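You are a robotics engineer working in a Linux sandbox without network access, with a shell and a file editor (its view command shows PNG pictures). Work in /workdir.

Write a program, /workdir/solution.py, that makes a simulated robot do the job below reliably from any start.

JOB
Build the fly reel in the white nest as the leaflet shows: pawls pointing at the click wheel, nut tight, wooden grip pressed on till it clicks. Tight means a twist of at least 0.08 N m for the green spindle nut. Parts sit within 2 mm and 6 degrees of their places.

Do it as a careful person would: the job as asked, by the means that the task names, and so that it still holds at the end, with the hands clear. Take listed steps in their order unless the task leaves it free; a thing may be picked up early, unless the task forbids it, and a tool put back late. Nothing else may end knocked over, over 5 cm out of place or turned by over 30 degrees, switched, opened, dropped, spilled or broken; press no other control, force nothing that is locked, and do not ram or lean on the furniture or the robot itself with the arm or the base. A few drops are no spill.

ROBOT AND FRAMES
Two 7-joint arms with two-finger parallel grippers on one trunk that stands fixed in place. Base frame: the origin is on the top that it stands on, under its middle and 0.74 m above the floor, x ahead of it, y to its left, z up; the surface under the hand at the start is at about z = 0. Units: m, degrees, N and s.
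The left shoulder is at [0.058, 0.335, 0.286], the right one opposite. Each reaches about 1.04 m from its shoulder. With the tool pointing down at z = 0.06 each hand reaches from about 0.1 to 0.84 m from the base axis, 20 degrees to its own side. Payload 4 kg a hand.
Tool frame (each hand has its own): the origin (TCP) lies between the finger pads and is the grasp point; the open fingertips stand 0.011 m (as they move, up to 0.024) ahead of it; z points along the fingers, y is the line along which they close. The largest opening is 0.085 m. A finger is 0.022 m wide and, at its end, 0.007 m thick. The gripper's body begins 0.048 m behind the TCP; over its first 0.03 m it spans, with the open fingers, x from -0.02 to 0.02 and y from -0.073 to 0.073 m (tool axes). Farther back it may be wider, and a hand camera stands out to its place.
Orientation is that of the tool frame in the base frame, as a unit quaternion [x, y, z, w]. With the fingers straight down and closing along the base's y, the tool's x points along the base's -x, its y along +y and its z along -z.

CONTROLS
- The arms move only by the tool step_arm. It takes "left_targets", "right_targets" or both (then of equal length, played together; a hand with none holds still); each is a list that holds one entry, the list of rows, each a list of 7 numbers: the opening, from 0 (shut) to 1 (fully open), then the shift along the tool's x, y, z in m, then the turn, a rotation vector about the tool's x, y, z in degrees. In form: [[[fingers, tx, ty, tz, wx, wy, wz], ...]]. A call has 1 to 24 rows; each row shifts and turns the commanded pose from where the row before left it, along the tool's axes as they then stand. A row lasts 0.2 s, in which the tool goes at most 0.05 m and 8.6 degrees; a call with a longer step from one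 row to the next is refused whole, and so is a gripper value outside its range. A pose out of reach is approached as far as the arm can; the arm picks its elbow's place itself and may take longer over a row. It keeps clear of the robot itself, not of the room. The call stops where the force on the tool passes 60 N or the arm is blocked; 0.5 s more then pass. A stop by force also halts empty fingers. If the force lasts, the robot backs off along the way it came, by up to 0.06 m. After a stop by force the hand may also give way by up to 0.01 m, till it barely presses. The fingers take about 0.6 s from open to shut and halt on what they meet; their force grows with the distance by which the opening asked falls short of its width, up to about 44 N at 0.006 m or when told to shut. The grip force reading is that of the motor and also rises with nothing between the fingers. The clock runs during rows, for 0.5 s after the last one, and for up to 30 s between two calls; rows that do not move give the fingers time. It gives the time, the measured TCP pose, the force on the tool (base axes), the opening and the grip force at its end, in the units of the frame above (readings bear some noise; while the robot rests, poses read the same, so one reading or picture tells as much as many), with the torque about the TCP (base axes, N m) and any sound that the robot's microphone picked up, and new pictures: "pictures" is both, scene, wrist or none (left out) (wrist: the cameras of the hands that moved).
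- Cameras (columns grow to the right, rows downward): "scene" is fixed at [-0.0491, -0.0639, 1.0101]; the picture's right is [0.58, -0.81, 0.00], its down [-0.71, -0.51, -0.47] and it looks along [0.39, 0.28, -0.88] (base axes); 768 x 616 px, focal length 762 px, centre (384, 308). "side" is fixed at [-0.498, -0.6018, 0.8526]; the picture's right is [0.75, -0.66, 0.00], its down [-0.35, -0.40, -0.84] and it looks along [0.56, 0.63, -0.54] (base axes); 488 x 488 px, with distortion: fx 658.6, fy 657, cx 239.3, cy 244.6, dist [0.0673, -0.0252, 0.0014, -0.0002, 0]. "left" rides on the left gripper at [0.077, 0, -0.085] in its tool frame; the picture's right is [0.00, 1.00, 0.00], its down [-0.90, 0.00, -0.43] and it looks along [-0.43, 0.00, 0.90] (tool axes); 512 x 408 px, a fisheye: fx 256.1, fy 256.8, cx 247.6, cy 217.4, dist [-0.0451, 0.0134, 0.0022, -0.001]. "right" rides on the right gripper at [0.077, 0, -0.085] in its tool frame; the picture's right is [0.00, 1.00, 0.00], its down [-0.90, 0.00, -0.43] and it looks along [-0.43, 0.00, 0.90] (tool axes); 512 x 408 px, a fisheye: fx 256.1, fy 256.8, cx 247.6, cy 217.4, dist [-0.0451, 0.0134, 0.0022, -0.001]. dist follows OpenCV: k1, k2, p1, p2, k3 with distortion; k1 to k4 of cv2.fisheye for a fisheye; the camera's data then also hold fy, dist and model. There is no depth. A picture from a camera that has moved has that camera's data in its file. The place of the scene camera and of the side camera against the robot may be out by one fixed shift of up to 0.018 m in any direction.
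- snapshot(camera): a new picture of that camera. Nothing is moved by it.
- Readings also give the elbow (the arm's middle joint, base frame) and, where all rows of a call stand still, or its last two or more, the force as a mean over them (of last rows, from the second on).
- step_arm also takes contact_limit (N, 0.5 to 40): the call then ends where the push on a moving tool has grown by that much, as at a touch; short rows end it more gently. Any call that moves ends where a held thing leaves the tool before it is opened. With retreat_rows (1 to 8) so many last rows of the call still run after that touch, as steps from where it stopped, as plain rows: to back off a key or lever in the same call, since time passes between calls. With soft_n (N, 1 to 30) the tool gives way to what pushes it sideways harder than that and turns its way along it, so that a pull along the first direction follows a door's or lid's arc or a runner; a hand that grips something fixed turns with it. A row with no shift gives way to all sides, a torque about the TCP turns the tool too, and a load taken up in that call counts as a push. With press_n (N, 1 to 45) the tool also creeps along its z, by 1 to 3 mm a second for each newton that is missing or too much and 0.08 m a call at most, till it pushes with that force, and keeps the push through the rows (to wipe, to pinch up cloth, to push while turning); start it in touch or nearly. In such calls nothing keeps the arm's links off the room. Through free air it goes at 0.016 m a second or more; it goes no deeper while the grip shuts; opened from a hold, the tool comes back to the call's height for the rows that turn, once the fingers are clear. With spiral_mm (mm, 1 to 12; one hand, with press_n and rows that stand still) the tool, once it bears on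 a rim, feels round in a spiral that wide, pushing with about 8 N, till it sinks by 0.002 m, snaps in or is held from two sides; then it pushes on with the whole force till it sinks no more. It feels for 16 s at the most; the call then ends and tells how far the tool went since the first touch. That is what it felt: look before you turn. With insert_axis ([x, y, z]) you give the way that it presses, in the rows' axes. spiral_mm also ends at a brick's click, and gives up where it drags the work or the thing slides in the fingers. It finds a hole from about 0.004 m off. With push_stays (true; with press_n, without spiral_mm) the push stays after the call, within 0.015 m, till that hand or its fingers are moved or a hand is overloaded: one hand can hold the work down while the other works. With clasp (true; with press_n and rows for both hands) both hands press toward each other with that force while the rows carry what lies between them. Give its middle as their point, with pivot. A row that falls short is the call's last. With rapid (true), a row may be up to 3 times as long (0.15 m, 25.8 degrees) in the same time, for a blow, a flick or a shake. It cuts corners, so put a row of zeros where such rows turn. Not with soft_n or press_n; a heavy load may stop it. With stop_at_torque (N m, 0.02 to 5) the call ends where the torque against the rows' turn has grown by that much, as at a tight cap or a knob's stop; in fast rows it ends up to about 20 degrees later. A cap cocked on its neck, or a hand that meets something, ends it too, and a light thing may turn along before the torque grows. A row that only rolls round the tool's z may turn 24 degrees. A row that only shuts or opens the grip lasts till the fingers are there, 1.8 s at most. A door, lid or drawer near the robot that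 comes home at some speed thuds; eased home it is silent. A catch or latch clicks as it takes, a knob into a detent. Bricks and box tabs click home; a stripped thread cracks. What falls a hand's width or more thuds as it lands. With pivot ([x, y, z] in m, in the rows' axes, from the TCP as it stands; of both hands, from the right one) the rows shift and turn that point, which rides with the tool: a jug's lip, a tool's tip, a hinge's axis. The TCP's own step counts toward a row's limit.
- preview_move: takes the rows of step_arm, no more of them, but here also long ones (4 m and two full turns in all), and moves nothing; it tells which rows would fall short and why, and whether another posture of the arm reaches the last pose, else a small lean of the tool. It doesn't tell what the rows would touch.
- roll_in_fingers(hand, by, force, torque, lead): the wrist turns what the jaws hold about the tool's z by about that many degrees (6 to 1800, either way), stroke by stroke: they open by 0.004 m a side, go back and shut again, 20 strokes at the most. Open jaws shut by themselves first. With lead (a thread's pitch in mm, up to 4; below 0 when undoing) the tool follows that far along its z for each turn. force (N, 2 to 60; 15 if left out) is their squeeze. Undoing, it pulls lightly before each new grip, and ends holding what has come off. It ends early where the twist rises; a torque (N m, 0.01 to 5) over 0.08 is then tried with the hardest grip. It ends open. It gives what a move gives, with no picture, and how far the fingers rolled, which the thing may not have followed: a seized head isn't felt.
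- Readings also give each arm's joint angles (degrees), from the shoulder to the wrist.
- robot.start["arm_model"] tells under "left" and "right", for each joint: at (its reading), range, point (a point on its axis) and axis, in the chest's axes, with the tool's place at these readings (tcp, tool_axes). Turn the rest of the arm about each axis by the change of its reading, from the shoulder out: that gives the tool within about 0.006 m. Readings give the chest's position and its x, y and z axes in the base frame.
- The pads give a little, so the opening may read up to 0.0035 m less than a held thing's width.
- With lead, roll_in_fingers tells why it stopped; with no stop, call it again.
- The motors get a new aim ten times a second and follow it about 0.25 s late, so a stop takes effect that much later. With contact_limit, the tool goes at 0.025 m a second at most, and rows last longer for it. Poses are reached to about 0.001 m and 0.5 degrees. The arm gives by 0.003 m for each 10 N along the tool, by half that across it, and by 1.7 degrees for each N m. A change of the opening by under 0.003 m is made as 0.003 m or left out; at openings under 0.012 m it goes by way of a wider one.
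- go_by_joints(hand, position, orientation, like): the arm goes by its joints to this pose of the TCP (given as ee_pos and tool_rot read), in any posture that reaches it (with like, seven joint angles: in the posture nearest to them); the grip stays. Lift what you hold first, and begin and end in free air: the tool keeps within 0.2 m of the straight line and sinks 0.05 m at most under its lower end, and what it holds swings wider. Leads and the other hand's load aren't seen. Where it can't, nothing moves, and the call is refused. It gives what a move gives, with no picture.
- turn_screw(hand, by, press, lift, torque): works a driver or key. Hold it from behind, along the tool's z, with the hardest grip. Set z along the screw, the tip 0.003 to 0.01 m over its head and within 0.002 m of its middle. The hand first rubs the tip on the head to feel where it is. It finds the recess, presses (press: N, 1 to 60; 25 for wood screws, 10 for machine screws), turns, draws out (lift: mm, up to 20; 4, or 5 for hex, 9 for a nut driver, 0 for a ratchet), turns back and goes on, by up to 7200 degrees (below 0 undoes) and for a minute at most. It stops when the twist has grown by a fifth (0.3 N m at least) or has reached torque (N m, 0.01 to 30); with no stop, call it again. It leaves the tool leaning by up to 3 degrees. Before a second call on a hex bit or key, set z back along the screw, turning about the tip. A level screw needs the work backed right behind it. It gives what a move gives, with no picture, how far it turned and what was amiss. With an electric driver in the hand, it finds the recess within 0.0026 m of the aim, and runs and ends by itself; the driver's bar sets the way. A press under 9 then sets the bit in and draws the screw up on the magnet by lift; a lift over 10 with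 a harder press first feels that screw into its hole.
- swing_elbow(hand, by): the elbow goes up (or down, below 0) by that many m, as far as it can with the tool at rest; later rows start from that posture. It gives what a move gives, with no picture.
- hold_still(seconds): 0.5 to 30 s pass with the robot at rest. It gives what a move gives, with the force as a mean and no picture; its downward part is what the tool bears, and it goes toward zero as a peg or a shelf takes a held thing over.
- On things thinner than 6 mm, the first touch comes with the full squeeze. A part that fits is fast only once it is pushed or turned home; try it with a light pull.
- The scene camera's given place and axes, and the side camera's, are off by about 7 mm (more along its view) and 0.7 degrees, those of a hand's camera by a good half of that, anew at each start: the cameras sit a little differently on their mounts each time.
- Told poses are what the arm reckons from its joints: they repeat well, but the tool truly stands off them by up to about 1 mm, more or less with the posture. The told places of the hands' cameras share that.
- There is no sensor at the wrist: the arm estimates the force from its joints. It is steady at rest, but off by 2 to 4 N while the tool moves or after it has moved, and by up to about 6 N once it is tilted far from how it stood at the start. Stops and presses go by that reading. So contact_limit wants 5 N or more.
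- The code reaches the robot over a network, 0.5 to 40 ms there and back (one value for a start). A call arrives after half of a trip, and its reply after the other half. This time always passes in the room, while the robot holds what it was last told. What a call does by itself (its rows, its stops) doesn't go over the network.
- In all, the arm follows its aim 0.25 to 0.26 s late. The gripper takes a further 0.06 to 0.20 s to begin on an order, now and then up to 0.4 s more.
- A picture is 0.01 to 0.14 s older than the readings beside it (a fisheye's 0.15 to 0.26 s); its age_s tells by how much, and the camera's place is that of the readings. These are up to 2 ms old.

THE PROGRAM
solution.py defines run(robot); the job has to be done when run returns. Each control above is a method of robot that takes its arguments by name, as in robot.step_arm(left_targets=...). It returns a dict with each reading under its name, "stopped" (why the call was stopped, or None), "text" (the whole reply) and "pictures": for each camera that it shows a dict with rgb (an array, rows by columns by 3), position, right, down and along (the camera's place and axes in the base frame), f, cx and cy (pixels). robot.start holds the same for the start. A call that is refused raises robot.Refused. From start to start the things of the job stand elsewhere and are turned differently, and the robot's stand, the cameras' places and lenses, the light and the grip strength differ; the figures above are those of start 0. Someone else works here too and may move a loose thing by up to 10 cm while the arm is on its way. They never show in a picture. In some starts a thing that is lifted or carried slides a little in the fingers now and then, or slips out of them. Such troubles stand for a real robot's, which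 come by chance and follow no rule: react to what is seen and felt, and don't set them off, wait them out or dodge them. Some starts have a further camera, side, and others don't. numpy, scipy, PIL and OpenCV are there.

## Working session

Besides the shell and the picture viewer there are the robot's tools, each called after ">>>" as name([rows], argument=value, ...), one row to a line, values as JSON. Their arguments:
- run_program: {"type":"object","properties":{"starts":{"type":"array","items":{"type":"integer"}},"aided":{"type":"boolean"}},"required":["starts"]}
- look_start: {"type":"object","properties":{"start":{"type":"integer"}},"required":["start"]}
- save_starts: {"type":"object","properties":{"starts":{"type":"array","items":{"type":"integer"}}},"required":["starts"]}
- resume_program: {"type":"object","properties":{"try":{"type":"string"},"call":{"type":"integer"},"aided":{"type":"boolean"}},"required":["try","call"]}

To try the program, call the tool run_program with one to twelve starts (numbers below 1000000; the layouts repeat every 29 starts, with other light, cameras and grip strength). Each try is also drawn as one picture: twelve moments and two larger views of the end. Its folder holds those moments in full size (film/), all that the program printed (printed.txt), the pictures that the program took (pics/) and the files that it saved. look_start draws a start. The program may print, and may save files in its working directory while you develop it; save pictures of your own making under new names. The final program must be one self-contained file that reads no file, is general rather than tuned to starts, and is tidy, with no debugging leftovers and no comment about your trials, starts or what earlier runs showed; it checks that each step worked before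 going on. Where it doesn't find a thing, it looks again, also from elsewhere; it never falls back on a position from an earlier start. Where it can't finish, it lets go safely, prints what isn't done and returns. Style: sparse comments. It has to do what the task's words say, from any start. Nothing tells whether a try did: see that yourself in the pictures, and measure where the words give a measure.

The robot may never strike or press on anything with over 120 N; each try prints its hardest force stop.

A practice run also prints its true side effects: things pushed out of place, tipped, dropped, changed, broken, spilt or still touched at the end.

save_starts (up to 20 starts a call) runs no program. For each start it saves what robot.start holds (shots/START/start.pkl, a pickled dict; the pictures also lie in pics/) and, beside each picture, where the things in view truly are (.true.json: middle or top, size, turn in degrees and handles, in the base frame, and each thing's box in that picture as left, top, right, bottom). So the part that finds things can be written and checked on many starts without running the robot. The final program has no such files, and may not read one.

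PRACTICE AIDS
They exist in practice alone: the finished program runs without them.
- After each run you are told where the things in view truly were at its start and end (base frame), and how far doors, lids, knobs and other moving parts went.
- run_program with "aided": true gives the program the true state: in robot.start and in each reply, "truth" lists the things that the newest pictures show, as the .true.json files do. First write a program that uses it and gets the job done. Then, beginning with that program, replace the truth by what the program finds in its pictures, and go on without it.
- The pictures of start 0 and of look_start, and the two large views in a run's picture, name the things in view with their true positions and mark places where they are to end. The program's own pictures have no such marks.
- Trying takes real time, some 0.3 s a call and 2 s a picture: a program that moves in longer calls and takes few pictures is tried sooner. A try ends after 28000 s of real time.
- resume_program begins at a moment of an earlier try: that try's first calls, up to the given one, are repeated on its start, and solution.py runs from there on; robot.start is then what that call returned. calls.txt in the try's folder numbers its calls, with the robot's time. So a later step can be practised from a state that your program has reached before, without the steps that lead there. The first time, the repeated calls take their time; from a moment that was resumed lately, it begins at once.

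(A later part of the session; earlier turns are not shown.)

```bash
cd /workdir && cat src/b_parts.py
```

```text
def ring(radius, *heights, at=(0, 0), n=32):
    """Circles round an upright axis; sizes in mm."""
    circle = np.array([toward(360 * k / n) for k in range(n)]) * radius + [*at, 0]
    return np.vstack([circle + UP * z for z in heights]) * MM


def block(xs, ys, zs):
    return np.array(list(itertools.product(xs, ys, zs))) * MM


def twice(cloud):
    return [cloud, cloud * [-1, -1, 1]]


@dataclass(eq=False)
class Kind:
    """A part: convex pieces, each with the colour mix in which it stands out, and how it is held."""
    name: str
    pieces: list
    radius: float = 0.0
    top: float = 0.0
    tint: tuple = None
    width: float = 0.0
    hold_z: float = 0.0
    hold_x: float = 0.0
    sides: tuple = tuple(range(0, 360, 15))
    turns: bool = False
    bulk: np.ndarray = None
    least: float = 0.3

    def __post_init__(self):
        if self.bulk is None:
            self.bulk = np.vstack([cloud[::3] for cloud, _ in self.pieces])
        self.extent = float(np.linalg.norm(self.bulk[:, :2], axis=1).max())


GREY = np.ones(3) / 120
GREEN = np.array([-0.5, 1, -0.5]) / 30
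BRONZE = np.array([1, 0, -1]) / 55
BRASS = np.array([0.5, 0.5, -1]) / 35
RED = np.array([1, -2, 1]) / 55
BLUE = np.array([0.6, -1.6, 1]) / 30
BROWN = np.array([1, -1, 0]) / 25 - GREY / 2
STEEL = np.array([1, -0.4, 0]) / 50

# Part axes: z up through the hole, x towards the foot, tip, blade, pin or wide end.
FLOOR = 4 * MM
PAWL_PIN = np.array([0, -23.2, 0]) * MM
SPRING_POST = np.array([-22.3, -31.2, 0]) * MM
GRIP_PIN = np.array([38.2, 0, 0]) * MM
PIN_TIPS = [np.vstack([ring(r, z, at=at, n=12), ring(0.7, z + 1.1, at=at, n=12)]) for at, r, z in (
    (PAWL_PIN[:2] / MM, 1.85, 12), (SPRING_POST[:2] / MM, 1.85, 12), ((15.9, -28), 1.2, 10.4), ((15.9, -34.3), 1.2, 10.4))]
PAWL_TOP = np.vstack([ring(6, 8), block([10.3], [0], [8])])
GRIP_HALVES = [ring(6.15, 0, 13), np.vstack([ring(6.15, 13), ring(7.6, 22), ring(6, 24.3), ring(2, 25)])]
LAID = Pose(np.array([-12.5, 0, 6.1]) * MM, rot_y(86))

WEIGHT = ring(5.2, 25.2, 30, at=-GRIP_PIN[:2] / MM)
PIN = ring(2, 31, 39, at=GRIP_PIN[:2] / MM, n=12)
ALONG = (180, 165, 195, 0, 15, -15)

FRAME = Kind('frame', [(ring(50, 0, 10, n=72), GREEN), (ring(48.1, 9.8, n=72), -GREY), (ring(6.5, 4.1), STEEL),
                       (block([51, 62], [-5.5, 5.5], [0, 30]), GREEN)]
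             + [(pin, STEEL) for tip in PIN_TIPS for pin in twice(tip)],
             0.05, 0.01, (-0.54, 0.27), width=0.008, hold_z=0.033, turns=True, least=0.25,
             bulk=np.vstack([ring(50, 10, n=60), ring(2, 20, 40, 60, n=4), block([52], [-5, 5], [30]),
                             block([66], range(-35, 36, 7), [20, 38])] + [p[::4] for t in PIN_TIPS for p in twice(t)]))
WHEEL = Kind('click wheel', [(ring(11.4, 0, 7), BRONZE), (ring(11.4, 7), BRONZE), (ring(4.15, 7), -BRONZE)],
             0.012, 0.007, (0.33, 0.41), width=0.023, hold_z=0.0018)
PAWL = Kind('pawl', [(np.vstack([PAWL_TOP, PAWL_TOP * [1, 1, 0]]), RED), (PAWL_TOP, RED), (ring(2.2, 8), -RED)],
            0.006, 0.008, (0.8, 0.08), width=0.012, hold_z=0.004, sides=(180, 165, 195, 150, 210, 25, -25), turns=True)
SPRING = Kind('spring', [(ring(5.5, 0, 8), BLUE - GREY / 3), (ring(5.5, 8), BLUE), (ring(2.3, 8), -GREY),
                         (block([6, 42], [-0.8, 0.8], [0, 8]), BLUE - GREY / 3)],
              0.0055, 0.008, (-0.21, -0.38), width=0.011, hold_z=0.0045, sides=ALONG, turns=True,
              bulk=np.vstack([ring(5.5, 8, n=10), block(range(6, 43, 6), [0], [8])]))
BEARING = Kind('bearing', [(ring(7.9, 8), GREY), (ring(4.1, 8), -GREY)],
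               0.008, 0.008, (0.04, 0.05), width=0.016, hold_z=0.0018, least=0.5)
SPACER = Kind('spacer', [(ring(7, 0, 14), BRASS), (ring(7, 14), GREY), (ring(4.2, 14), -GREY)],
              0.007, 0.014, (0.12, 0.44), width=0.014, hold_z=0.003, least=0.4)
SPOOL = Kind('spool', [(ring(49, 25.2, n=72), GREY), (ring(4.5, 35.2), -GREY), (WEIGHT, BRASS),
                       (ring(5, 25.2, 27.4, at=GRIP_PIN[:2] / MM), BRASS)]
             + [(ring(3.5, 25.5, at=26 * toward(a)[:2], n=12), BRONZE - GREY) for a in range(15, 360, 30)],
             0.049, 0.025, width=0.023, hold_z=0.027, turns=True, least=0.4,
             bulk=np.vstack([ring(49, 12, 25, n=48), ring(11, 34, n=8), WEIGHT[::4], PIN[::3]]))
NUT = Kind('nut', [(np.vstack([ring(10.8, 0, 12), ring(5, 14.3)]), GREEN - GREY / 3)],
           0.011, 0.012, (-0.56, 0.29), width=0.0215, hold_z=0.003)
LYING_GRIP = Kind('grip', [(LAID @ half, BROWN) for half in GRIP_HALVES], 0.007, 0.008, (0.33, 0.17),
                  width=0.015, hold_z=0.0012, hold_x=0.0095, sides=ALONG, turns=True)
GRIP = Kind('grip', [(half, BROWN) for half in GRIP_HALVES], 0.0077, 0.02, (0.33, 0.17), width=0.015, hold_z=0.012)
RUSTY = Kind('rusty bearing', [(ring(11, 0, 11), BROWN), (ring(4, 11), -GREY)], 0.011, 0.011)


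class Outline:
    """The edges that a part at this pose would have in a picture."""

    def __init__(self, kind, view, pose):
        points, normals, mixes = [], [], []
        for cloud, mix in kind.pieces:
            corners = view.project(pose @ cloud).astype(np.float32)
            loop = cv2.convexHull(corners, returnPoints=False)[:, 0]
            loop = np.r_[loop, loop[0]]
            sides = np.diff(corners[loop], axis=0)
            lengths = np.linalg.norm(sides, axis=1) + 1e-9
            ends = np.cumsum(lengths)
            stops = np.linspace(0, ends[-1], int(np.clip(ends[-1] / 1.5, 8, 120)), endpoint=False)
            i = np.searchsorted(ends, stops, side='right')
            rest = ((ends[i] - stops) / lengths[i])[:, None]
            points.append(rest * cloud[loop[i]] + (1 - rest) * cloud[loop[i + 1]])
            normals.append(sides[i, ::-1] * [1, -1] / lengths[i, None])
            mixes.append(np.tile(mix, (len(stops), 1)))
        points = np.vstack(points)
        self.view, self.normals, self.mixes = view, np.vstack(normals), np.vstack(mixes)
        self.uv = view.project(pose @ points)
        self.seen = view.sees(pose @ points, 3)
        moves = [*np.eye(3), np.cross(UP, points) * math.radians(1)]
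        self.slopes = np.stack([(view.project(pose @ (points + 1e-4 * d)) - self.uv) / 1e-4 for d in moves])

    def support(self, moves, gap=1.0):
        """For each move (x, y, z, turn), how well the picture bears out each edge point."""
        uv = self.uv + np.tensordot(moves, self.slopes, 1)
        inner, outer = (cv2.remap(self.view.rgb, (uv + k * self.normals).astype(np.float32), None, cv2.INTER_LINEAR,
                                  borderMode=cv2.BORDER_REPLICATE) for k in (-gap, gap))
        return np.tanh(((inner - outer) * self.mixes).sum(-1)) * self.seen


def fit(kind, views, pose, span=0.003, swing=0.0, lift=0.0):
    """The pose near the given one whose outline fits the pictures best, and its score (1 at most)."""
    def best_move(start, moves, gap):
        outlines = [Outline(kind, view, start) for view in views]
        score = np.hstack([outline.support(moves, gap) for outline in outlines]).mean(1)
        move = moves[score.argmax()]
        return float(score.max()), start @ placed(move[:3], move[3])

    pixel = min(np.linalg.norm(view.pose.p - pose.p) / view.f[0] for view in views)
    step = min(1.5 * pixel, span)
    turn = min(12.0, math.degrees(2 * step / max(np.abs(cloud[:, :2]).max() for cloud, _ in kind.pieces)))
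    shifts = plan_grid(0, span, step).reshape(-1, 3)
    moves = np.c_[shifts, np.zeros(len(shifts))]
    count = math.ceil(swing / turn) if kind.turns else 0
    score, pose = max((best_move(pose @ placed([0, 0, 0], k * turn), moves, 1.6) for k in range(-count, count + 1)),
                      key=lambda found: found[0])
    five = np.linspace(-1, 1, 5)
    moves = np.array(list(itertools.product(five * step, five * step, five * lift if lift else [0],
                                            five * turn if kind.turns else [0])))
    for scale in (1, 0.4, 0.15):
        score, pose = best_move(pose, moves * scale, 1.0)
    return pose, score


def tints(rgb):
    return -np.diff(np.log(rgb + 8), axis=-1)


def peaks(image, least, apart):
    tops = (image > least) & (image >= cv2.dilate(image, disc(apart)))
    centres = cv2.connectedComponentsWithStats(tops.astype(np.uint8))[3][1:]
    return sorted(np.round(centres[:, ::-1]).astype(int).tolist(), key=lambda at: -image[tuple(at)])


def band(image, inner, outer):
    """The mean of the image over a ring round each pixel."""
    r = np.linalg.norm(plan_grid(0, math.ceil(outer), 1), axis=2)
    kernel = np.float32((r >= inner) & (r <= outer))
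    return cv2.filter2D(np.float32(image), -1, kernel / kernel.sum())


def spot(kind, view, centre, half):
    """Places round the centre where the picture has this part's colour and size."""
    grid = plan_grid(at_height(centre, centre[2] + kind.top), half, MM)
    rgb = view.sample(grid)
    tint, r = tints(rgb), kind.radius / MM
    if kind is BEARING:
        grey = np.log(rgb.mean(2) + 8)
        face = band(grey, 5, 7)
        likeness = np.minimum(face - band(grey, 0, 2.5), 5 * (face - band(grey, 9, 11)) + 0.2)
        likeness *= 2 * (band(np.linalg.norm(tint - kind.tint, axis=2), 5, 7) < 0.13)
    elif kind is SPOOL:
        holes = tint.sum(2) > 0.42
        likeness = 4 * (band(holes, 24, 28) - band(holes, 30, 35) - band(holes, 14, 21))
    else:
        alike = np.linalg.norm(tint - kind.tint, axis=2) < 0.05 + 0.27 * np.linalg.norm(kind.tint)
        likeness = band(alike, 0, r) - band(alike, r + 5, r + 8)
    return [grid[i, j] - UP * kind.top for i, j in peaks(likeness * view.sees(grid), 0.35, max(8, round(r)))[:12]]


def pin_side(view, pose):
    """The spool's pose with x to the grip pin and not to the counterweight."""
    brass = Kind('brass', [(PIN, BRASS), (WEIGHT, BRASS)])
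    return max((pose, pose @ placed([0, 0, 0], 180)), key=lambda turned: fit(brass, [view], turned, MM)[1])


@dataclass(eq=False)
class Part:
    kind: Kind
    pose: Pose
    score: float = 0.0
    failed: list = field(default_factory=list)


def identify(kind, view, p):
    """Fits a part of this kind, turned any way, to a spot of the picture."""
    if kind is SPOOL:
        centred = fit(kind, [view], placed(p), 0.004, 15)[0]
        pose = max((centred @ placed([0, 0, 0], a) for a in range(0, 180, 30)),
                   key=lambda turned: Outline(kind, view, turned).support(np.zeros((1, 4))).mean())
        return Part(kind, *fit(kind, [view], pin_side(view, pose), 0.002))
    if kind is FRAME:
        rivals = [Part(kind, *fit(kind, [view], fit(kind, [view], placed(p), 0.012)[0], 0.002, 180))]
    else:
        rivals = [Part(kind, *fit(kind, [view], placed(p), 0.007, 180))]
    if kind in (FRAME, LYING_GRIP):
        rivals.append(Part(kind, *fit(kind, [view], rivals[0].pose @ placed([0, 0, 0], 180), 0.002, 10)))
    if kind is LYING_GRIP:
        away = at_height(p - view.pose.p, 0) / (view.pose.p[2] - p[2])
        rivals += [Part(rival, *fit(rival, [view], placed(p - lift * away), 0.006))
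                   for rival, lift in ((GRIP, 0.005), (RUSTY, 0.0))]
    return max(rivals, key=lambda rival: rival.score)


def overlap(a, b):
    return (flat(a.pose.p - b.pose.p) < a.kind.radius + b.kind.radius - 0.003
            or np.linalg.norm((a.pose @ a.kind.bulk - b.pose.p)[:, :2], axis=1).min() < b.kind.radius - 0.001)
```

```bash
cd /workdir && cat src/c_cell.py
```

```text
def hand_boxes(opening):
    """Middles and half sizes of boxes round the fingers, their links, the body, the wrist and the camera."""
    w, tip = opening / 2, tip_reach(opening)
    spans = [((-0.02, 0.02), (-0.073, 0.073), (-0.08, -0.048)), ((-0.045, 0.045), (-0.045, 0.045), (-0.3, -0.075)),
             ((0.03, 0.1), (-0.03, 0.03), (-0.12, -0.07))]
    for s, (half, thick, back, front) in itertools.product((1, -1), (
            (0.011, 0.0075, 0.014, 0), (0.0135, 0.02, 0.04, 0.014), (0.02, 0.04, 0.072, 0.04))):
        spans.append(((-half, half), (s * w, s * (w + thick)), (tip - back, tip - front)))
    return np.mean(spans, axis=2), np.ptp(spans, axis=2) / 2


def surroundings():
    """Points on the nest's edge, the leaflets and the neighbouring kits, in the nest's axes."""
    along = range(-69, 70, 6)
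    edge = [block(along, [-67, 67], [6]), block([-69, 69], along, [6])]
    leaflets = [block([(160 if v < 330 else 115) + z / 2], [v], [z]) for v in range(-500, 501, 15) for z in range(0, 280, 15)]
    kits = [block(range(-240, 160, 15), range(-490, -410, 25), range(40, 201, 40)),
            block(range(-120, 130, 15), range(-400, -329, 14), [15]),
            block(range(-300, 120, 15), range(365, 500, 25), [25, 60])]
    return np.vstack(edge + leaflets + kits)


class Cell:
    """Both arms and what is known of the table."""

    def __init__(self, robot):
        self.robot = robot
        self.arms = [Arm(robot, 'right'), Arm(robot, 'left')]
        self.posts = [arm.shoulder for arm in self.arms] + [np.array([0.015, 0, 0])]
        self.nest = None
        self.parts = []
        self.built = []
        self.fixed = None

    def obstacles(self, but=None):
        return np.vstack([self.fixed] + [part.pose @ part.kind.bulk for part in self.parts + self.built if part is not but])

    def awkward(self, arm, pose, opening, points):
        """A cost that grows as the hand at this pose nears things or the end of the wrist's turn."""
        if arm.slack(pose) < 0:
            return math.inf
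        near = pose.inv() @ points[np.linalg.norm(points - pose @ [0, 0, -0.1], axis=1) < 0.22]
        middles, halves = hand_boxes(opening)
        gaps = np.linalg.norm(np.maximum(np.abs(near[:, None] - middles) - halves, 0), axis=2).min(0, initial=1.0)
        wanted = np.array([0.015] * 3 + [0.005, 0.007, 0.01] * 2)
        tight = np.maximum(1 - gaps / wanted, 0)
        strain = max(0, abs(arm.twist(pose)) - 135) / 15 + max(0, 0.05 - arm.slack(pose)) * 30
        return 5 * tight.max() + 20 * (gaps < 0.001).any() + strain

    def open_spot(self, arm, p):
        """The nearest place where the hand can turn right round."""
        spots = plan_grid(at_height(p, 0), 0.3, 0.01).reshape(-1, 3)
        reach = np.linalg.norm((spots - arm.shoulder)[:, :2], axis=1)
        good = (reach > 0.27) & (reach < 0.68) & (spots[:, 0] > 0.15)
        for post in self.posts:
            good &= np.linalg.norm((spots - post)[:, :2], axis=1) > 0.2
        if self.nest and p[2] < 0.3:
            u, v, _ = (self.nest.inv() @ spots).T
            good &= (u < 0.08) & (np.abs(v) < 0.27)
        cost = np.linalg.norm((spots - p)[:, :2], axis=1) + ~good
        return at_height(spots[cost.argmin()], p[2])

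    def route(self, arm, goal, height=TRAVEL_Z, start=None):
        """Up, out into the open, round, and over to the goal."""
        fresh = start is None
        start = start or arm.aim
        top = max(height, goal.p[2])
        way = [Pose(at_height(start.p, max(top, start.p[2])), start.R)]
        spot = at_height(self.open_spot(arm, way[0].p), way[0].p[2])
        way.append(Pose(spot, start.R))
        turns = arm.turning(way[-1], goal, fresh)
        if len(turns) == 1 and np.trace(start.R.T @ goal.R) > 2.9 and flat(goal.p - start.p) < 0.1:
            way.pop()
        else:
            way += turns
            entry = self.open_spot(arm, at_height(goal.p, top))
            middle = self.open_spot(arm, (spot + entry) / 2)
            way += [Pose(p, goal.R) for p in (middle, entry)]
        way += [Pose(at_height(goal.p, top), goal.R), goal]
        return [b for a, b in zip([start] + way, way)
                if b is goal or np.linalg.norm(a.p - b.p) > 0.002 or np.trace(a.R.T @ b.R) < 2.9999]

    def stand_by(self, arm, bearing):
        """To a high pose at this bearing from the shoulder, where the arm can sort out its posture."""
        goal = hand_pose(at_height(arm.shoulder + 0.5 * toward(bearing), 0.35), bearing + 45 * arm.sign)
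        there = arm.move(*self.route(arm, goal, 0.35))
        if (not there or arm.joints[1] < 5 or abs(arm.joints[2]) > 70) and arm.pose.p[2] > 0.3:
            arm.unwind(goal)

    def park(self, arm):
        if not arm.parked:
            self.stand_by(arm, 70 * arm.sign)
            arm.parked = True

    def use(self, arm):
        for other in self.arms:
            if other is not arm:
                self.park(other)
        if arm.parked:
            self.stand_by(arm, -50 * arm.sign)
        if arm.nest:
            # The two arms reckon the nest's place a little differently.
            for part in self.built:
                part.pose = arm.nest @ self.nest.inv() @ part.pose
            self.nest = arm.nest

    def travel(self, arm, goal, height=TRAVEL_Z):
        """Goes to the goal, from a fresh posture if need be, and looks."""
        if not arm.move(*self.route(arm, goal, height), look=True):
            self.stand_by(arm, -50 * arm.sign)
            if not arm.move(*self.route(arm, goal, height), look=True):
                raise Again('the hand did not get there')
        return arm.view()

    def look_from(self, arm, goal, height=TRAVEL_Z):
        if arm.slack(goal) < 0:
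            return None
        way = self.route(arm, goal, height)
        return arm.look(*way) if arm.can_follow(way) else None

    def seek_nest(self):
        for arm, y in itertools.product(self.arms, (0.12, -0.05, 0.25)):
            self.use(arm)
            view = self.look_from(arm, hand_pose([0.33, y, 0.3], 180))
            self.nest = view and find_nest(view)
            if self.nest:
                return
        raise Trouble('the white nest was not found')

    def calibrate(self, arm):
        self.use(arm)
        spot = self.open_spot(arm, at_height(self.nest.p, 0.1))
        ahead = heading(spot - arm.shoulder)
        views = []
        for extra in (0.0, 0.05):
            for twist, z, lean in ((140, 0.1, 0), (70, 0.16, 0), (0, 0.1, 0), (-70, 0.1, -20), (-140, 0.1, 0)):
                view = self.look_from(arm, hand_pose(at_height(spot, z + extra), ahead - arm.sign * twist, lean), z)
                views += [view] if view else []
            fits = [fit_mount(views, placed(self.nest.p, self.nest.yaw + k)) for k in (0, 90)]
            fits = [fit for fit in fits if fit]
            if fits and min(fit[2] for fit in fits) < 0.7:
                break
        else:
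            raise Trouble(f'the {arm.side} camera could not be set on the nest')
        arm.fix, nest, _ = min(fits, key=lambda fit: fit[2])
        for view in views:
            view.pose = nudged(view.told, arm.fix)
        arm.nest = max((placed(nest.p, wrap(nest.yaw + k)) for k in (0, 180)), key=lambda n: peg_shade(views, n))
        face = arm.nest @ plan_grid(UP * PLATE_TOP, 0.04, 0.004)
        white = np.median([np.median(view.sample(face), axis=(0, 1)) for view in views], axis=0)
        arm.gains = np.array([200.0, 200.0, 190.0]) / white
        self.nest = arm.nest
        columns = [ring(55, *range(20, 360, 20), at=post[:2] / MM, n=20) for post in self.posts]
        self.fixed = np.vstack([self.nest @ surroundings()] + columns)
        print(arm.side, 'fix', arm.fix[:3] * 1000, np.degrees(arm.fix[3:]), 'nest', arm.nest.p, arm.nest.yaw, min(f[2] for f in fits), len(views))  # dev

    def look_over(self, arm, p, height=0.22, lean=0.0, azimuths=(180, 140, 220, 90, 270)):
        self.use(arm)
        arm.opening = 0.085
        for az in azimuths:
            goal = hand_pose(at_height(p, height), az, lean)
            view = abs(arm.twist(goal)) < 160 and self.look_from(arm, goal, height)
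            if view:
                return view
        return None

    def overviews(self, arm, **options):
        for v, u in ((-0.2, 0.07), (-0.2, -0.1), (0.0, -0.1), (0.0, 0.07), (0.2, 0.07), (0.2, -0.1)):
            p = self.nest @ [u, v, 0]
            if (p[1] > 0.24) == (arm.side == 'left'):
                p[0] = max(p[0], 0.3 if arm.side == 'left' else 0.25)
                view = self.look_over(arm, p, lean=0 if u > 0 else -20, **options)
                if view:
                    yield view

    def level(self, p):
        """The height of what a part would lie on at this place."""
        for part in self.built[::-1]:
            if part.kind in (FRAME, SPOOL) and flat(p - part.pose.p) < part.kind.radius:
                return part.pose.p[2] + (FLOOR if part.kind is FRAME else SPOOL.top)
        u, v, _ = self.nest.inv() @ p
        return PLATE_TOP if abs(u) < 0.069 and abs(v) < 0.067 else 0.0

    def may_lie_at(self, p):
        u, v, _ = self.nest.inv() @ p
        return (u < 0.165 and abs(v) < 0.39 and abs(self.level(p) - p[2]) < 2 * MM
                and min(flat(p - post) for post in self.posts) > 0.055)

    def is_free(self, part, others):
        """Whether the sighting is not just one of the others; a part may lie on the frame or the spool."""
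        return not any(overlap(other, part) for other in others + self.built
                       if other.kind not in (FRAME, SPOOL) or part.pose.p[2] < other.pose.p[2] + 2 * MM)

    def sightings(self, kind, view, centre, half):
        kind = LYING_GRIP if kind is GRIP else kind
        spots = spot(kind, view, at_height(centre, 0), half)
        for z in {PLATE_TOP, self.level(self.nest.p)}:
            spots += [p for p in spot(kind, view, at_height(self.nest.p, z), 0.08) if flat(p - centre) < half]
        found = [identify(kind, view, p) for p in spots if self.may_lie_at(p)]
        return [part for part in found if part.kind is not RUSTY and part.score > part.kind.least]

    def take_stock(self, views, needed):
        """Picks the best sighting for each part that is needed."""
        self.parts = []
        for kind in sorted(dict.fromkeys(needed), key=lambda kind: -kind.radius):
            found = [part for view in views for part in self.sightings(kind, view, view.pose.p, 0.26)]
            chosen = []
            for part in sorted(found, key=lambda part: 0.3 * (abs((self.nest.inv() @ part.pose.p)[1]) > 0.315) - part.score):
                if len(chosen) < needed.count(kind) and self.is_free(part, self.parts + chosen):
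                    chosen.append(part)
            self.parts += chosen
        print('stock', len(self.parts), '/', len(needed), [(part.kind.name[:4], *np.round(part.pose.p * 1000).astype(int).tolist(), round(part.score, 2)) for part in self.parts])  # dev

    def survey(self, needed):
        """Looks the table over for the needed parts, from other places too until the first of them is seen."""
        views = []
        for height, azimuths in ((0.22, (180, 140, 220, 90, 270)), (0.15, (120, 240, 60, 300)), (0.17, (0, 300, 60, 240))):
            for arm in sorted(self.arms, key=lambda arm: arm.parked):
                if not arm.nest:
                    self.calibrate(arm)
                views += self.overviews(arm, height=height, azimuths=azimuths)
            self.take_stock(views, needed)
            for view in views[-6:] if self.built else []: keep(view, 'survey', FRAME, self.nest)  # dev
            if any(part.kind.name == needed[0].name for part in self.parts):
                return
        raise Trouble(f'no {needed[0].name} is to be seen')

    def find_again(self, part, view):
        """Updates the part's pose from a picture, also if it has been moved; tells whether it was seen."""
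        there = Part(part.kind, *fit(part.kind, [view], part.pose, 0.004, 12))
        found = [there] if there.score > part.kind.least + 0.1 else []
        if not found or part.kind in (FRAME, SPOOL, LYING_GRIP):
            found += self.sightings(part.kind, view, part.pose.p, 0.012 if found else 0.14)
        found += [there] if there.score > part.kind.least else []
        found = [seen for seen in found if self.is_free(seen, [other for other in self.parts if other is not part])]
        if found:
            best = max(found, key=lambda seen: seen.score - 2 * flat(seen.pose.p - part.pose.p))
            print('  seen', (best.pose.p - part.pose.p)[:2] * 1000, round(wrap(best.pose.yaw - part.pose.yaw), 1), round(best.score, 2))  # dev
            part.kind, part.pose = best.kind, best.pose
        return bool(found)
```

```bash
cd /workdir && cat src/d_job.py
```

```text
TOUCH = 7
LEANS = (0, -15, 15, -30, 30)


def hold_pose(kind, side, lean):
    """The hand's pose in the part's axes; a leaning hand takes it near the fingertips' low corner."""
    pose = hand_pose([0, 0, 0], side, lean)
    low = 1.0 if lean >= 0 else -1.0
    z = kind.hold_z if not lean or kind.hold_z > 0.01 else 0.0013
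    corner = [kind.hold_x, 0, z] + low * toward(side) * max(0.011 * (1 - abs(lean) / 35), -0.002)
    return pose.shifted(corner - pose @ [0.011 * low, 0, tip_reach(kind.width)])


def carry_height(kind):
    return TRAVEL_Z + max(0.0, kind.hold_z - 0.005)


@dataclass
class Grasp:
    arm: Arm
    part: Part
    held: Pose


class Handler(Cell):
    """Picks parts up, carries them and puts them down."""

    def __init__(self, robot):
        super().__init__(robot)
        self.grasp = None

    def options(self, arm, part, targets, leans, sides):
        """Holds and targets for this arm, the handiest first."""
        kind, points = part.kind, self.obstacles(part)
        picks = []
        for lean, (i, side) in itertools.product(leans, enumerate(sides or kind.sides)):
            hold = hold_pose(kind, side, lean)
            pick = part.pose @ hold
            tried = sum(flat(pick.p - old.p) < 0.01 and np.trace(pick.R.T @ old.R) > 2.95 for old in part.failed)
            cost = abs(lean) / 15 + 0.1 * i * (len(kind.sides) < 24) + 7 * tried
            picks.append((cost + self.awkward(arm, pick, kind.width + 0.012, points), hold))
        found = []
        for cost, hold in sorted((pick for pick in picks if pick[0] < 20), key=lambda pick: pick[0])[:24]:
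            twist = arm.twist(part.pose @ hold)
            cost += 1.5 * arm.parked + abs(twist - arm.twist(arm.aim)) / 600
            puts = [self.awkward(arm, target @ hold, kind.width + 0.006, points) + abs(arm.twist(target @ hold) - twist) / 300
                    for target in targets]
            puts = [(cost + puts[i], targets[i]) for i in np.argsort(puts)[:3] if puts[i] < 20]
            found += [(puts[0][0], hold, [target for _, target in puts])] if puts else []
        return sorted(found, key=lambda option: option[0])

    def plan(self, part, targets, leans=(0,), sides=None):
        """An arm, a hold and one of the targets such that the part can be both taken and put."""
        height = carry_height(part.kind)
        options = {arm: self.options(arm, part, targets, leans, sides) for arm in self.arms}
        for arm in sorted(filter(options.get, self.arms), key=lambda arm: options[arm][0][0]):
            self.use(arm)
            arm.opening = part.kind.width + 0.012
            for cost, hold, handy in options[arm]:
                pick = part.pose @ hold
                way = self.route(arm, pick, height)
                for target in handy if arm.can_follow(way) else []:
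                    if arm.can_follow(way + self.route(arm, target @ hold, height, pick)):
                        print('plan', part.kind.name, arm.side, np.round(hand_angles(pick)), np.round(hand_angles(target @ hold)), round(cost, 1))  # dev
                        return arm, hold, target
        return None

    def lose(self, part, why):
        self.grasp = None
        self.parts.remove(part)
        raise Again(why)

    def take(self, arm, part, hold):
        """Grips the part where it lies and notes its pose in the hand's axes."""
        kind, expected = part.kind, part.pose
        pick = expected @ hold
        arm.opening = kind.width + 0.012
        part.failed.append(pick)
        for near in (False, True):
            view = (arm.look(raised(part.pose @ hold, kind.bulk[:, 2].max() - kind.hold_z + 0.008)) if near else
                    self.travel(arm, Pose(at_height(pick.p, carry_height(kind)), pick.R), carry_height(kind)))
            keep(view, 'take', part.kind, part.pose)  # dev
            if not self.find_again(part, view):
                self.lose(part, 'it was not where it had been seen')
            if not kind.turns:
                part.pose = placed(part.pose.p, expected.yaw)
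            if part.kind is not kind or flat(part.pose.p - expected.p) > 0.008 or abs(wrap(part.pose.yaw - expected.yaw)) > 20:
                raise Again('it lay elsewhere')
        pick = part.pose @ hold
        arm.move(pick, step=0.004, contact_limit=TOUCH)
        print('  down', (arm.pose.p - pick.p) * 1000, bool(arm.reply['stopped']), arm.force)  # dev
        if arm.pose.p[2] > pick.p[2] + 0.002:
            raise Again('the fingers met something')
        arm.jaws(0.0, look=True)
        view = arm.view()
        pose, score = fit(kind, [view], part.pose, 0.003, 10)
        keep(view, 'closed', part.kind, pose)  # dev
        held = view.hand.inv() @ pose
        print('  closed', arm.width, round(score, 2), (hold @ held).p * 1000, round((hold @ held).yaw, 1))  # dev
        if not -0.004 < arm.width - kind.width < 0.002 or score < 0.08:
            arm.jaws(kind.width + 0.012)
            raise Again('the fingers did not get it')
        part.pose, part.score = pose, score
        part.failed.pop()
        self.grasp = Grasp(arm, part, held)

    def check_hold(self, view):
        """Looks at how the part sits in the fingers; tells whether it has stayed put."""
        arm, part, held = self.grasp.arm, self.grasp.part, self.grasp.held
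        pose, score = fit(part.kind, [view], view.hand @ held, 0.006, 10)
        keep(view, 'hover', part.kind, pose)  # dev
        now = view.hand.inv() @ pose
        slid = held.inv() @ now
        print('  carried', arm.width, round(score, 2), slid.p * 1000, round(slid.yaw, 1))  # dev
        if arm.width < part.kind.width - 0.005:
            self.lose(part, 'it slipped out of the fingers')
        firm = flat(slid.p) < 0.0013 and abs(slid.yaw) < 8 and score > 0.45 * part.score
        if firm:
            self.grasp.held = now
        return firm

    def carry(self, over):
        """Takes the held part to this pose and gives the picture from there."""
        arm, part = self.grasp.arm, self.grasp.part
        arm.move(raised(arm.aim, 0.012), step=0.006)
        return self.travel(arm, over @ self.grasp.held.inv(), carry_height(part.kind))

    def lower(self, pose, touch=TOUCH):
        """Lowers the held part towards the pose till it touches; gives how far above the pose it stopped."""
        arm = self.grasp.arm
        goal = pose @ self.grasp.held.inv()
        arm.move(Pose(at_height(goal.p, arm.aim.p[2] - 0.002), goal.R), rest=1)
        arm.move(goal, step=0.003, contact_limit=touch)
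        print('  lowered', (arm.pose.p - goal.p) * 1000, bool(arm.reply['stopped']), arm.force, arm.heard)  # dev
        if arm.width < self.grasp.part.kind.width - 0.005:
            self.lose(self.grasp.part, 'it slipped out of the fingers')
        return arm.pose.p[2] - goal.p[2]

    def let_go(self):
        arm = self.grasp.arm
        arm.ease()
        arm.jaws(self.grasp.part.kind.width + 0.006)
        self.grasp = None

    def step_back(self, arm, rise=0.04):
        return arm.look(raised(arm.aim, 0.01), raised(arm.aim, rise))

    def set_down(self, target, kind=None):
        """Stands the held part on the table; kind and target tell how it stands there."""
        arm, part = self.grasp.arm, self.grasp.part
        self.check_hold(self.carry(raised(target, 0.02)))
        self.lower(raised(target, -0.003), 5)
        self.let_go()
        part.kind, part.pose = (kind, placed((target @ LAID).p)) if kind else (part.kind, target)
        view = self.step_back(arm)
        keep(view, 'down', part.kind, part.pose)  # dev
        if not self.find_again(part, view):
            self.lose(part, 'it did not stay where it was put')

    def free_spots(self, part):
        """Poses on clear table in easy reach of the right arm."""
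        points = self.obstacles(part)
        points = points[points[:, 2] < 0.07, :2]
        spots = self.nest @ block(range(-200, 101, 15), range(-270, 271, 15), [0])
        room = cKDTree(points).query(spots[:, :2])[0] - part.kind.extent
        reach = np.linalg.norm((spots - self.arms[0].shoulder)[:, :2], axis=1)
        good = (room > 0.012) & (reach > 0.3) & (reach < 0.68) & (np.abs(self.nest.inv() @ spots).max(1) > 0.07)
        for post in self.posts:
            good &= np.linalg.norm((spots - post)[:, :2], axis=1) > 0.19
        cost = np.linalg.norm(spots - part.pose.p, axis=1) + np.linalg.norm(spots - self.nest.p, axis=1) - 5 * np.minimum(room, 0.045)
        chosen = []
        for p in spots[good][cost[good].argsort()]:
            if len(chosen) < 4 and all(flat(p - other) > 0.05 for other in chosen):
                chosen.append(p)
        return [placed(p, yaw) for p in chosen for yaw in range(0, 360, 30)]

    def set_aside(self):
        """Puts the held part down on clear table, or else back where it came from."""
        arm, part, hold = self.grasp.arm, self.grasp.part, self.grasp.held.inv()
        points, height = self.obstacles(part), carry_height(part.kind)
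        cost = lambda spot_: (self.awkward(arm, spot_ @ hold, part.kind.width + 0.012, points) + 10 * flat(spot_.p - arm.aim.p)
                              + abs(arm.twist(spot_ @ hold) - arm.twist(arm.aim)) / 300)
        handy = [spot_ for spot_ in sorted(self.free_spots(part), key=cost)[:6] if cost(spot_) < 20]
        self.set_down(next((spot_ for spot_ in handy if arm.can_follow(self.route(arm, spot_ @ hold, height))), part.pose))

    def fetch(self, part, targets):
        """Brings a part that lies awkwardly to a clear spot."""
        plan = self.plan(part, targets, LEANS)
        if not plan:
            raise Trouble(f'the {part.kind.name} lies out of reach')
        arm, hold, target = plan
        self.take(arm, part, hold)
        self.set_down(target)
        raise Again('it had to be moved first')

    def pick_for(self, part, targets, leans=(0,)):
        """Takes the part in a way that suits one of the targets; gives that target's index."""
        plan = self.plan(part, targets, leans)
        if not plan:
            self.fetch(part, self.free_spots(part))
        arm, hold, target = plan
        self.take(arm, part, hold)
        return next(i for i, other in enumerate(targets) if other is target)

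    def press(self, arm, top, start, gap, force):
        """Pushes a part with the fingertips from the height start to top; gives what is missing."""
        over = Pose(at_height(arm.aim.p, start + tip_reach(gap) + 0.003), arm.aim.R)
        arm.move(over)
        arm.jaws(gap)
        goal = Pose(at_height(over.p, top + tip_reach(gap) - force / STIFFNESS - 0.005), over.R)
        if force > 40:
            arm.move(raised(over, -0.003 - (force - 40) / STIFFNESS), step=0.002, contact_limit=40)
        arm.move(goal, step=max(0.002, (arm.aim.p[2] - goal.p[2]) / 23.5), contact_limit=min(force, 40))
        missing = arm.pose.p[2] - tip_reach(gap) - top
        print('  pressed', force, round(missing * 1000, 1), (arm.pose.p - over.p) * 1000, bool(arm.reply['stopped']), arm.force, arm.heard)  # dev
        arm.ease()
        return missing


ORDER = [FRAME, WHEEL, PAWL, PAWL, SPRING, SPRING, BEARING, SPACER, BEARING, SPOOL, NUT, GRIP]

# Heights over the frame's underside, and for the grip over the spool's.
SPINDLE_TOP = 60.6 * MM
PIN_TOP = 13.5 * MM
STACK = {1: 5.3 * MM, 6: 12.5 * MM, 7: 20.5 * MM, 8: 34.5 * MM, 9: 15 * MM}
HUB_TOP = 36 * MM
NUT_START, NUT_SEAT = 57.6 * MM, 52.7 * MM
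GRIP_SEAT, GRIP_PIN_TOP, GRIP_LENGTH = 27.5 * MM, 40 * MM, 25 * MM


def any_turn(p):
    return [placed(p, yaw) for yaw in range(0, 360, 15)]


class Job(Handler):
    """The leaflet's steps."""

    def locate(self, base, view):
        """Updates the pose of the frame or the spool, unless it is mostly hidden."""
        pose, score = fit(base.kind, [view], base.pose, 0.003, 2 if base.kind is FRAME else 12)
        keep(view, 'base', base.kind, pose)  # dev
        print('  base', (base.pose.inv() @ pose).p[:2] * 1000, round(wrap(pose.yaw - base.pose.yaw), 2), round(score, 2))  # dev
        if score > 0.17:
            base.pose = pose

    def thread(self, part, base, places, tip, drop=-0.002):
        """Lowers a part over the pin whose tip is at this height; gives its place and how far above it it stopped."""
        place = places[self.pick_for(part, [raised(base.pose @ place, max(drop, 0) + MM) for place in places])]
        arm, entry = self.grasp.arm, tip - place.p[2]
        view = self.carry(raised(base.pose @ place, entry + 0.012))
        if not self.check_hold(view):
            raise Again('it slid in the fingers')
        if part.kind is not SPOOL:
            self.locate(base, view)
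        arm.heard = ''
        high = self.lower(raised(base.pose @ place, drop)) + drop
        missed = entry - (0.0016 if part.kind is NUT else 0.0025)
        if high > (0.02 if part.kind is SPOOL else missed):
            arm.feel_round()
            high = (arm.pose @ self.grasp.held).p[2] - (base.pose @ place).p[2]
            if high > missed:
                raise Again('it missed its pin')
            arm.move(raised(arm.aim, drop - high), step=0.003, contact_limit=TOUCH)
            high = (arm.pose @ self.grasp.held).p[2] - (base.pose @ place).p[2]
        return place, high

    def inspect(self, part, base, place, view):
        """Finds the part that was put at this place; gives how far off it is, in m and degrees."""
        part.pose, part.score = fit(part.kind, [view], base.pose @ place, 0.003, 15)
        off = (base.pose @ place).inv() @ part.pose
        keep(view, 'placed', part.kind, part.pose)  # dev
        print('  placed', off.p[:2] * 1000, round(off.yaw, 1), round(part.score, 2))  # dev
        return (flat(off.p), off.yaw) if part.score > 0.6 * part.kind.least else (math.inf, 0.0)

    def put_frame(self, part):
        self.pick_for(part, [self.nest @ placed(SEAT)], LEANS)
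        arm, seat = self.grasp.arm, self.nest @ placed(SEAT)
        if not self.check_hold(self.carry(raised(seat, 0.025))):
            raise Again('it slid in the fingers')
        if self.lower(raised(seat, -0.003)) > 0.0055:
            raise Again('it met the pegs')
        self.let_go()
        off, turn = self.inspect(part, Part(FRAME, self.nest), placed(SEAT), self.step_back(arm, 0.05))
        if off > 0.002 or abs(turn) > 4:
            raise Again('it did not settle between the pegs')

    def put_on_spindle(self, part):
        frame, seat = self.built[0], UP * STACK[len(self.built)]
        place, high = self.thread(part, frame, [placed(seat, -90)] if part.kind is SPOOL else any_turn(seat), SPINDLE_TOP)
        arm = self.grasp.arm
        self.let_go()
        top = (frame.pose @ place).p[2] + (HUB_TOP if part.kind is SPOOL else part.kind.top)
        for force in (40, 52):
            if high > 0.0015:
                high = self.press(arm, top, top + high, 0.0105, force)
        if high > 0.002:
            raise Trouble(f'the {part.kind.name} stays {high / MM:.0f} mm above its seat')
        view = self.step_back(arm, 0.1 - arm.aim.p[2] + 0.02 * (part.kind is SPOOL))
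        if part.kind is not SPOOL:
            self.locate(frame, view)
        if self.inspect(part, frame, place, view)[0] > 0.004:
            self.lose(part, 'it is not on the spindle')

    def put_on_pin(self, part):
        frame = self.built[0]
        first = placed(PAWL_PIN + UP * FLOOR, 90) if part.kind is PAWL else placed(SPRING_POST + UP * FLOOR)
        places = [place for place in (first, placed([0, 0, 0], 180) @ first)
                  if all(flat((frame.pose @ place).p - other.pose.p) > 0.005 for other in self.built)]
        place, _ = self.thread(part, frame, places, PIN_TOP, 0.0045 if part.kind is PAWL else 0.002)
        arm = self.grasp.arm
        self.let_go()
        view = self.step_back(arm, 0.055)
        self.locate(frame, view)
        off, turn = self.inspect(part, frame, place, view)
        if off > 0.0028:
            self.lose(part, 'it is not on its pin')
        if abs(turn) > 4: print('  TURNED', turn)  # dev

    def put_nut(self, part):
        spool = self.built[-1]
        below = STACK[9]
        self.thread(part, spool, any_turn(UP * (NUT_START - below)), SPINDLE_TOP - below, -0.004)
        arm, start, turned = self.grasp.arm, self.grasp.arm.pose.p[2], 0.0
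        self.grasp = None
        for _ in range(4):
            arm.follow(self.robot.roll_in_fingers(hand=arm.side, by=1080, force=15, torque=0.15, lead=0.9))
            arm.opening = arm.width
            turned += arm.reply.get('fingers rolled', 0)
            print('  rolled', extras(arm.reply), round((start - arm.pose.p[2]) * 1000, 1))  # dev
            if arm.reply['stopped']:
                break
        tight = 'twist' in str(arm.reply['stopped'])
        arm.jaws(part.kind.width + 0.01)
        view = self.step_back(arm)
        self.locate(spool, view)
        if self.inspect(part, spool, placed(UP * (NUT_SEAT - below)), view)[0] > 0.006:
            self.lose(part, 'it fell off the spindle')
        if not tight or turned < 1200:
            raise Trouble('the nut did not run down tight')

    def stand_grip(self, part):
        spots = self.free_spots(part)
        plan = self.plan(part, [spot_ @ LAID.inv() for spot_ in spots], (-55,), (180,))
        if not plan:
            arm, points, hold = self.arms[0], self.obstacles(part), hold_pose(part.kind, 180, -55)
            self.fetch(part, [s for s in spots if abs(abs(arm.twist(s @ hold)) - 90) < 35 and self.awkward(arm, s @ hold, 0.03, points) < 3])
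        arm, hold, target = plan
        self.take(arm, part, hold)
        self.set_down(target, GRIP)
        raise Again('it had to be stood up first')

    def put_grip(self, part):
        if part.kind is LYING_GRIP:
            self.stand_grip(part)
        spool = self.built[-2]
        place, high = self.thread(part, spool, any_turn(GRIP_PIN + UP * GRIP_SEAT), GRIP_PIN_TOP)
        arm = self.grasp.arm
        self.let_go()
        top = (spool.pose @ place).p[2] + GRIP_LENGTH
        for force in (20, 40, 52):
            high = self.press(arm, top, top + high, 0.0, force)
            if 'snap' in arm.heard or 'click' in arm.heard:
                break
        else:
            raise Trouble('the grip did not click')
        view = self.step_back(arm, 0.03)
        self.locate(spool, view)
        if self.inspect(part, spool, place, view)[0] > 0.004:
            raise Trouble('the grip is not on its pin')

    def step(self, needed):
        kind = needed[0]
        if not any(part.kind.name == kind.name for part in self.parts):
            self.survey(needed)
        part = min((part for part in self.parts if part.kind.name == kind.name), key=lambda part: flat(part.pose.p - self.nest.p))
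        steps = {FRAME: self.put_frame, PAWL: self.put_on_pin, SPRING: self.put_on_pin, NUT: self.put_nut, GRIP: self.put_grip}
        steps.get(kind, self.put_on_spindle)(part)
        self.parts.remove(part)
        self.built.append(part)

    def build(self):
        self.seek_nest()
        while len(self.built) < len(ORDER):
            needed = ORDER[len(self.built):]
            for _ in range(10):
                try:
                    dump_job(self, needed[0].name)  # dev
                    if self.grasp:
                        self.set_aside()
                    self.step(needed)
                    break
                except Again as why:
                    print(f'The {needed[0].name} once more: {why}.')
            else:
                raise Trouble(f'the {needed[0].name} could not be fitted')

    def withdraw(self):
        """Frees the hands and takes them away from the work."""
        if self.grasp:
            try:
                self.set_aside()
            except Again as why:
                print(f'While putting the part down: {why}.')
        for arm in self.arms:
            self.park(arm)


def run(robot):
    robot = Counted(robot)  # dev
    job = Job(robot)
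    if load_job(job): job.seek_nest = lambda: None  # dev
    try:
        job.build()
        print('The fly reel is built.')
    except Trouble as trouble:
        print(f'Not done: {trouble}. Still to fit:', ', '.join(kind.name for kind in ORDER[len(job.built):]))
    finally:  # dev
        dev_end()  # dev
    job.withdraw()
```

```bash
cd /workdir && cat src/dev_keep.py mk.sh dv.py kv.py tl.py && ls && ls runs | tail -20
```

```text
import pickle, base64, zlib
np.set_printoptions(precision=2, suppress=True, linewidth=200)
KEPT, STATES = [], []
RESUME = None
def keep(v, tag, kind, pose):
    d = dict(v.__dict__); d['gains'] = np.ones(3); d['rgb'] = np.clip(v.rgb, 0, 255).astype(np.uint8)
    for k in ('told', 'pose', 'hand'): d[k] = (d[k].p, d[k].R)
    KEPT.append((tag, [n for n, k in globals().items() if k is kind][0], (pose.p, pose.R), d))
class Counted:
    def __init__(self, robot): self.r, self.n, self.start = robot, 0, robot.start
    def __getattr__(self, name):
        f = getattr(self.r, name)
        if name == 'Refused': return f
        def call(**k):
            self.n += 1
            return f(**k)
        return call
import io
def dump_job(job, label):
    class P(pickle.Pickler):
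        def persistent_id(self, o):
            if isinstance(o, Counted): return 'robot'
            if isinstance(o, Kind) or isinstance(o, type) and o.__module__ == __name__:
                return [n for n, k in globals().items() if k is o][0]
            if isinstance(o, dict) and 'time_s' in o: return 'reply'
            if isinstance(o, View): return 'none'
    b = io.BytesIO(); P(b).dump({k: v for k, v in job.__dict__.items() if k != 'seek_nest'})
    STATES.append((label, job.robot.n, b.getvalue()))
    print('== state', len(STATES) - 1, label, 'call', job.robot.n)
def load_job(job):
    if not RESUME: return False
    class U(pickle.Unpickler):
        def persistent_load(self, n):
            return {'robot': job.robot, 'reply': job.robot.start, 'none': None}[n] if n in ('robot', 'reply', 'none') else globals()[n]
    job.robot.n = RESUME[0]
    old = U(io.BytesIO(zlib.decompress(base64.b64decode(RESUME[1])))).load()
    for new_arm, old_arm in zip(job.arms, old['arms']):
        for k, v in new_arm.__dict__.items(): old_arm.__dict__.setdefault(k, v)
    job.__dict__.update(old)
    return True
def dev_end():
    pickle.dump(KEPT, open('kept.pkl', 'wb')); pickle.dump(STATES, open('states.pkl', 'wb'))
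def extras(reply):
    return {k: v for k, v in reply.items() if v is not None and not k.startswith(('truth', 'time_s', 'left_', 'chest', 'text', 'pictures', 'right_', 'right joints', 'left joints', 'stopped in'))}
import builtins
LOG = []
def print(*a):
    t = ' '.join(map(str, a)); LOG.append(t)
    if t.startswith(('The ', 'Not ', 'While')) and not t.endswith(('stood up first.',)): builtins.print(t)
_end = dev_end
def dev_end():
    _end(); open('log.txt', 'w').write('\n'.join(LOG) + '\n')
#!/bin/sh
# mk.sh | mk.sh final | mk.sh resume RUN STATE
cd /workdir
if [ "$1" = final ]; then cat src/a_core.py src/b_parts.py src/c_cell.py src/d_job.py | grep -v '# dev$' > solution.py
else cat src/a_core.py src/b_parts.py src/c_cell.py src/dev_keep.py src/d_job.py > solution.py; fi
if [ "$1" = resume ]; then python3 - "$2" "$3" <<'PY'
import sys,glob,pickle,base64,zlib
f=sorted(glob.glob(f'runs/{sys.argv[1]}*/states.pkl'))[-1]
label,n,b=pickle.load(open(f,'rb'))[int(sys.argv[2])]
open('solution.py','a').write(f'\nRESUME=({n},{base64.b64encode(zlib.compress(b))!r})\n')
print('resume',f.split('/')[1],'call',n,label)
PY
fi
python3 -c "import solution" && wc -l solution.py
import sys, pickle, glob, os
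sys.path.insert(0,'/workdir')
import numpy as np, cv2
np.set_printoptions(precision=4, suppress=True, linewidth=200)
from tl import truth
import types
S=types.ModuleType('S'); sys.modules['S']=S
for f in sorted(glob.glob('/workdir/src/[a-c]_*.py')):
    exec(compile(open(f).read(),f,'exec'),S.__dict__)
def mkview(d):
    v=S.View.__new__(S.View); v.__dict__.update(d)
    v.rgb=d['rgb'].astype(np.float32)*np.float32(d['gains'])
    for k in ('told','pose','hand'): setattr(v,k,S.Pose(*d[k]))
    return v
def survey(s):
    f=sorted(glob.glob(f'/workdir/runs/*_start{s}/survey.pkl'))[-1]
    d=pickle.load(open(f,'rb'))
    return [mkview(v) for v in d['views']], S.placed(*d['nest'])
def save(name,rgb):
    cv2.imwrite('/workdir/v/'+name+'.png',np.clip(rgb,0,255).astype(np.uint8)[...,::-1])
def tile(ims,k):
    ims=list(ims); ims+=[ims[0]*0]*(-len(ims)%k)
    return np.vstack([np.hstack(ims[i:i+k]) for i in range(0,len(ims),k)])
FIX13={'left':np.r_[np.array([0.445,-0.842,1.51])/1000,np.radians([-0.109,-0.068,-0.227])],'right':np.r_[np.array([-1.479,-1.243,7.713])/1000,np.radians([0.184,0.579,-0.343])]}
def oldviews(run,tag):
    log=pickle.load(open(f'/workdir/runs/{run}/log.pkl','rb'))
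    out=[]
    for side in ('left','right'):
        n=[e for e in log if e['side']==side and e['tag']=='nest']
        if not n: continue
        v=S.View(n[0]['pic'],FIX13[side],np.ones(3)); nest=S.find_nest(v)
        g=np.array([200,200,190.])/np.median(v.sample(nest@S.plan_grid(S.UP*0.005,0.04,0.004)),axis=(0,1))
        for e in log:
            if e['tag']==tag and e['side']==side:
                v=S.View(e['pic'],FIX13[side],g); v.hand=S.Pose(e.get('cp'),e.get('cR')); out.append(v)
    return out
def draw(kind,v,pose,size=80,zoom=3,label=''):
    o=S.Outline(kind,v,pose); c=(o.uv.min(0)+o.uv.max(0))/2
    im=cv2.resize(cv2.getRectSubPix(v.rgb,(size,size),tuple(map(float,c))),None,fx=zoom,fy=zoom,interpolation=cv2.INTER_CUBIC)
    sup=o.support(np.zeros((1,4)))[0]
    for p,s in zip((o.uv-c+size/2)*zoom-0.5,sup):
        cv2.circle(im,tuple(np.round(p).astype(int).tolist()),0,(0,255,0) if s>0.3 else (255,255,0) if s>0 else (255,0,255),-1)
    im=np.clip(im,0,255).astype(np.uint8)
    cv2.putText(im,label,(2,12),0,0.42,(255,255,255),1)
    return im
KN={'fly reel frame':S.FRAME,'bronze click wheel':S.WHEEL,'red pawl':S.PAWL,'pawl spring':S.SPRING,'small spool bearing':S.BEARING,'brass bearing spacer':S.SPACER,'fly reel spool':S.SPOOL,'green spindle nut':S.NUT,'wooden grip':S.LYING_GRIP}
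def tpose(t):
    c=S.at_height(t['centre'],0); y=t['yaw']; n=t['name']
    if n=='pawl spring': return S.placed(c-0.0183*S.toward(y+90),y+90)
    if n=='red pawl': return S.placed(c+0.002*S.toward(y),y+180)
    if n=='wooden grip': return S.placed(c,y+180)
    if n=='fly reel frame': return S.placed(c-0.008*S.toward(y+90),y+90)
    return S.placed(c,y)
from dv import *
def kept(run):
    f=sorted(glob.glob(f'/workdir/runs/{run}*/kept.pkl'))[-1]
    return [(tag,getattr(S,k),S.Pose(*p),mkview(d)) for tag,k,p,d in pickle.load(open(f,'rb'))]
if __name__=='__main__':
    K=kept(sys.argv[1]); a=int(sys.argv[2]) if len(sys.argv)>2 else 0; b=int(sys.argv[3]) if len(sys.argv)>3 else a+30
    tags=sys.argv[4].split(',') if len(sys.argv)>4 else None
    ims=[]
    for i,(tag,k,p,v) in enumerate(K):
        if a<=i<b and (not tags or tag in tags):
            ims.append(draw(k,v,p,*((240,1) if k.radius>0.02 else (120,2) if k is S.SPRING else (80,3)),f'{i} {tag} {k.name}'))
    print(len(K)); save('a',tile(ims,6))
import json,glob
def truth(s):
    out=[]
    for f in glob.glob(f'/workdir/shots/{s}/pics/*.true.json'):
        for t in json.load(open(f))['things']:
            if not any(o['name']==t['name'] and o['centre']==t['centre'] for o in out): out.append(t)
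    return out
cal1.py
camlib.py
devlib.py
dv.py
exp.py
geo1.py
kv.py
mk.sh
pics
runs
shots
solution.py
src
src_v1
start0
t.py
tl.py
v
011_start31
012_start31
013_start31
014_start31
015_start31
016_start31
017_start31
018_start31
019_start31
020_start31
021_start31
022_start31
023_start31
024_start31
025_start31
026_start31
027_start31
028_start42
028_start43
028_start44
```

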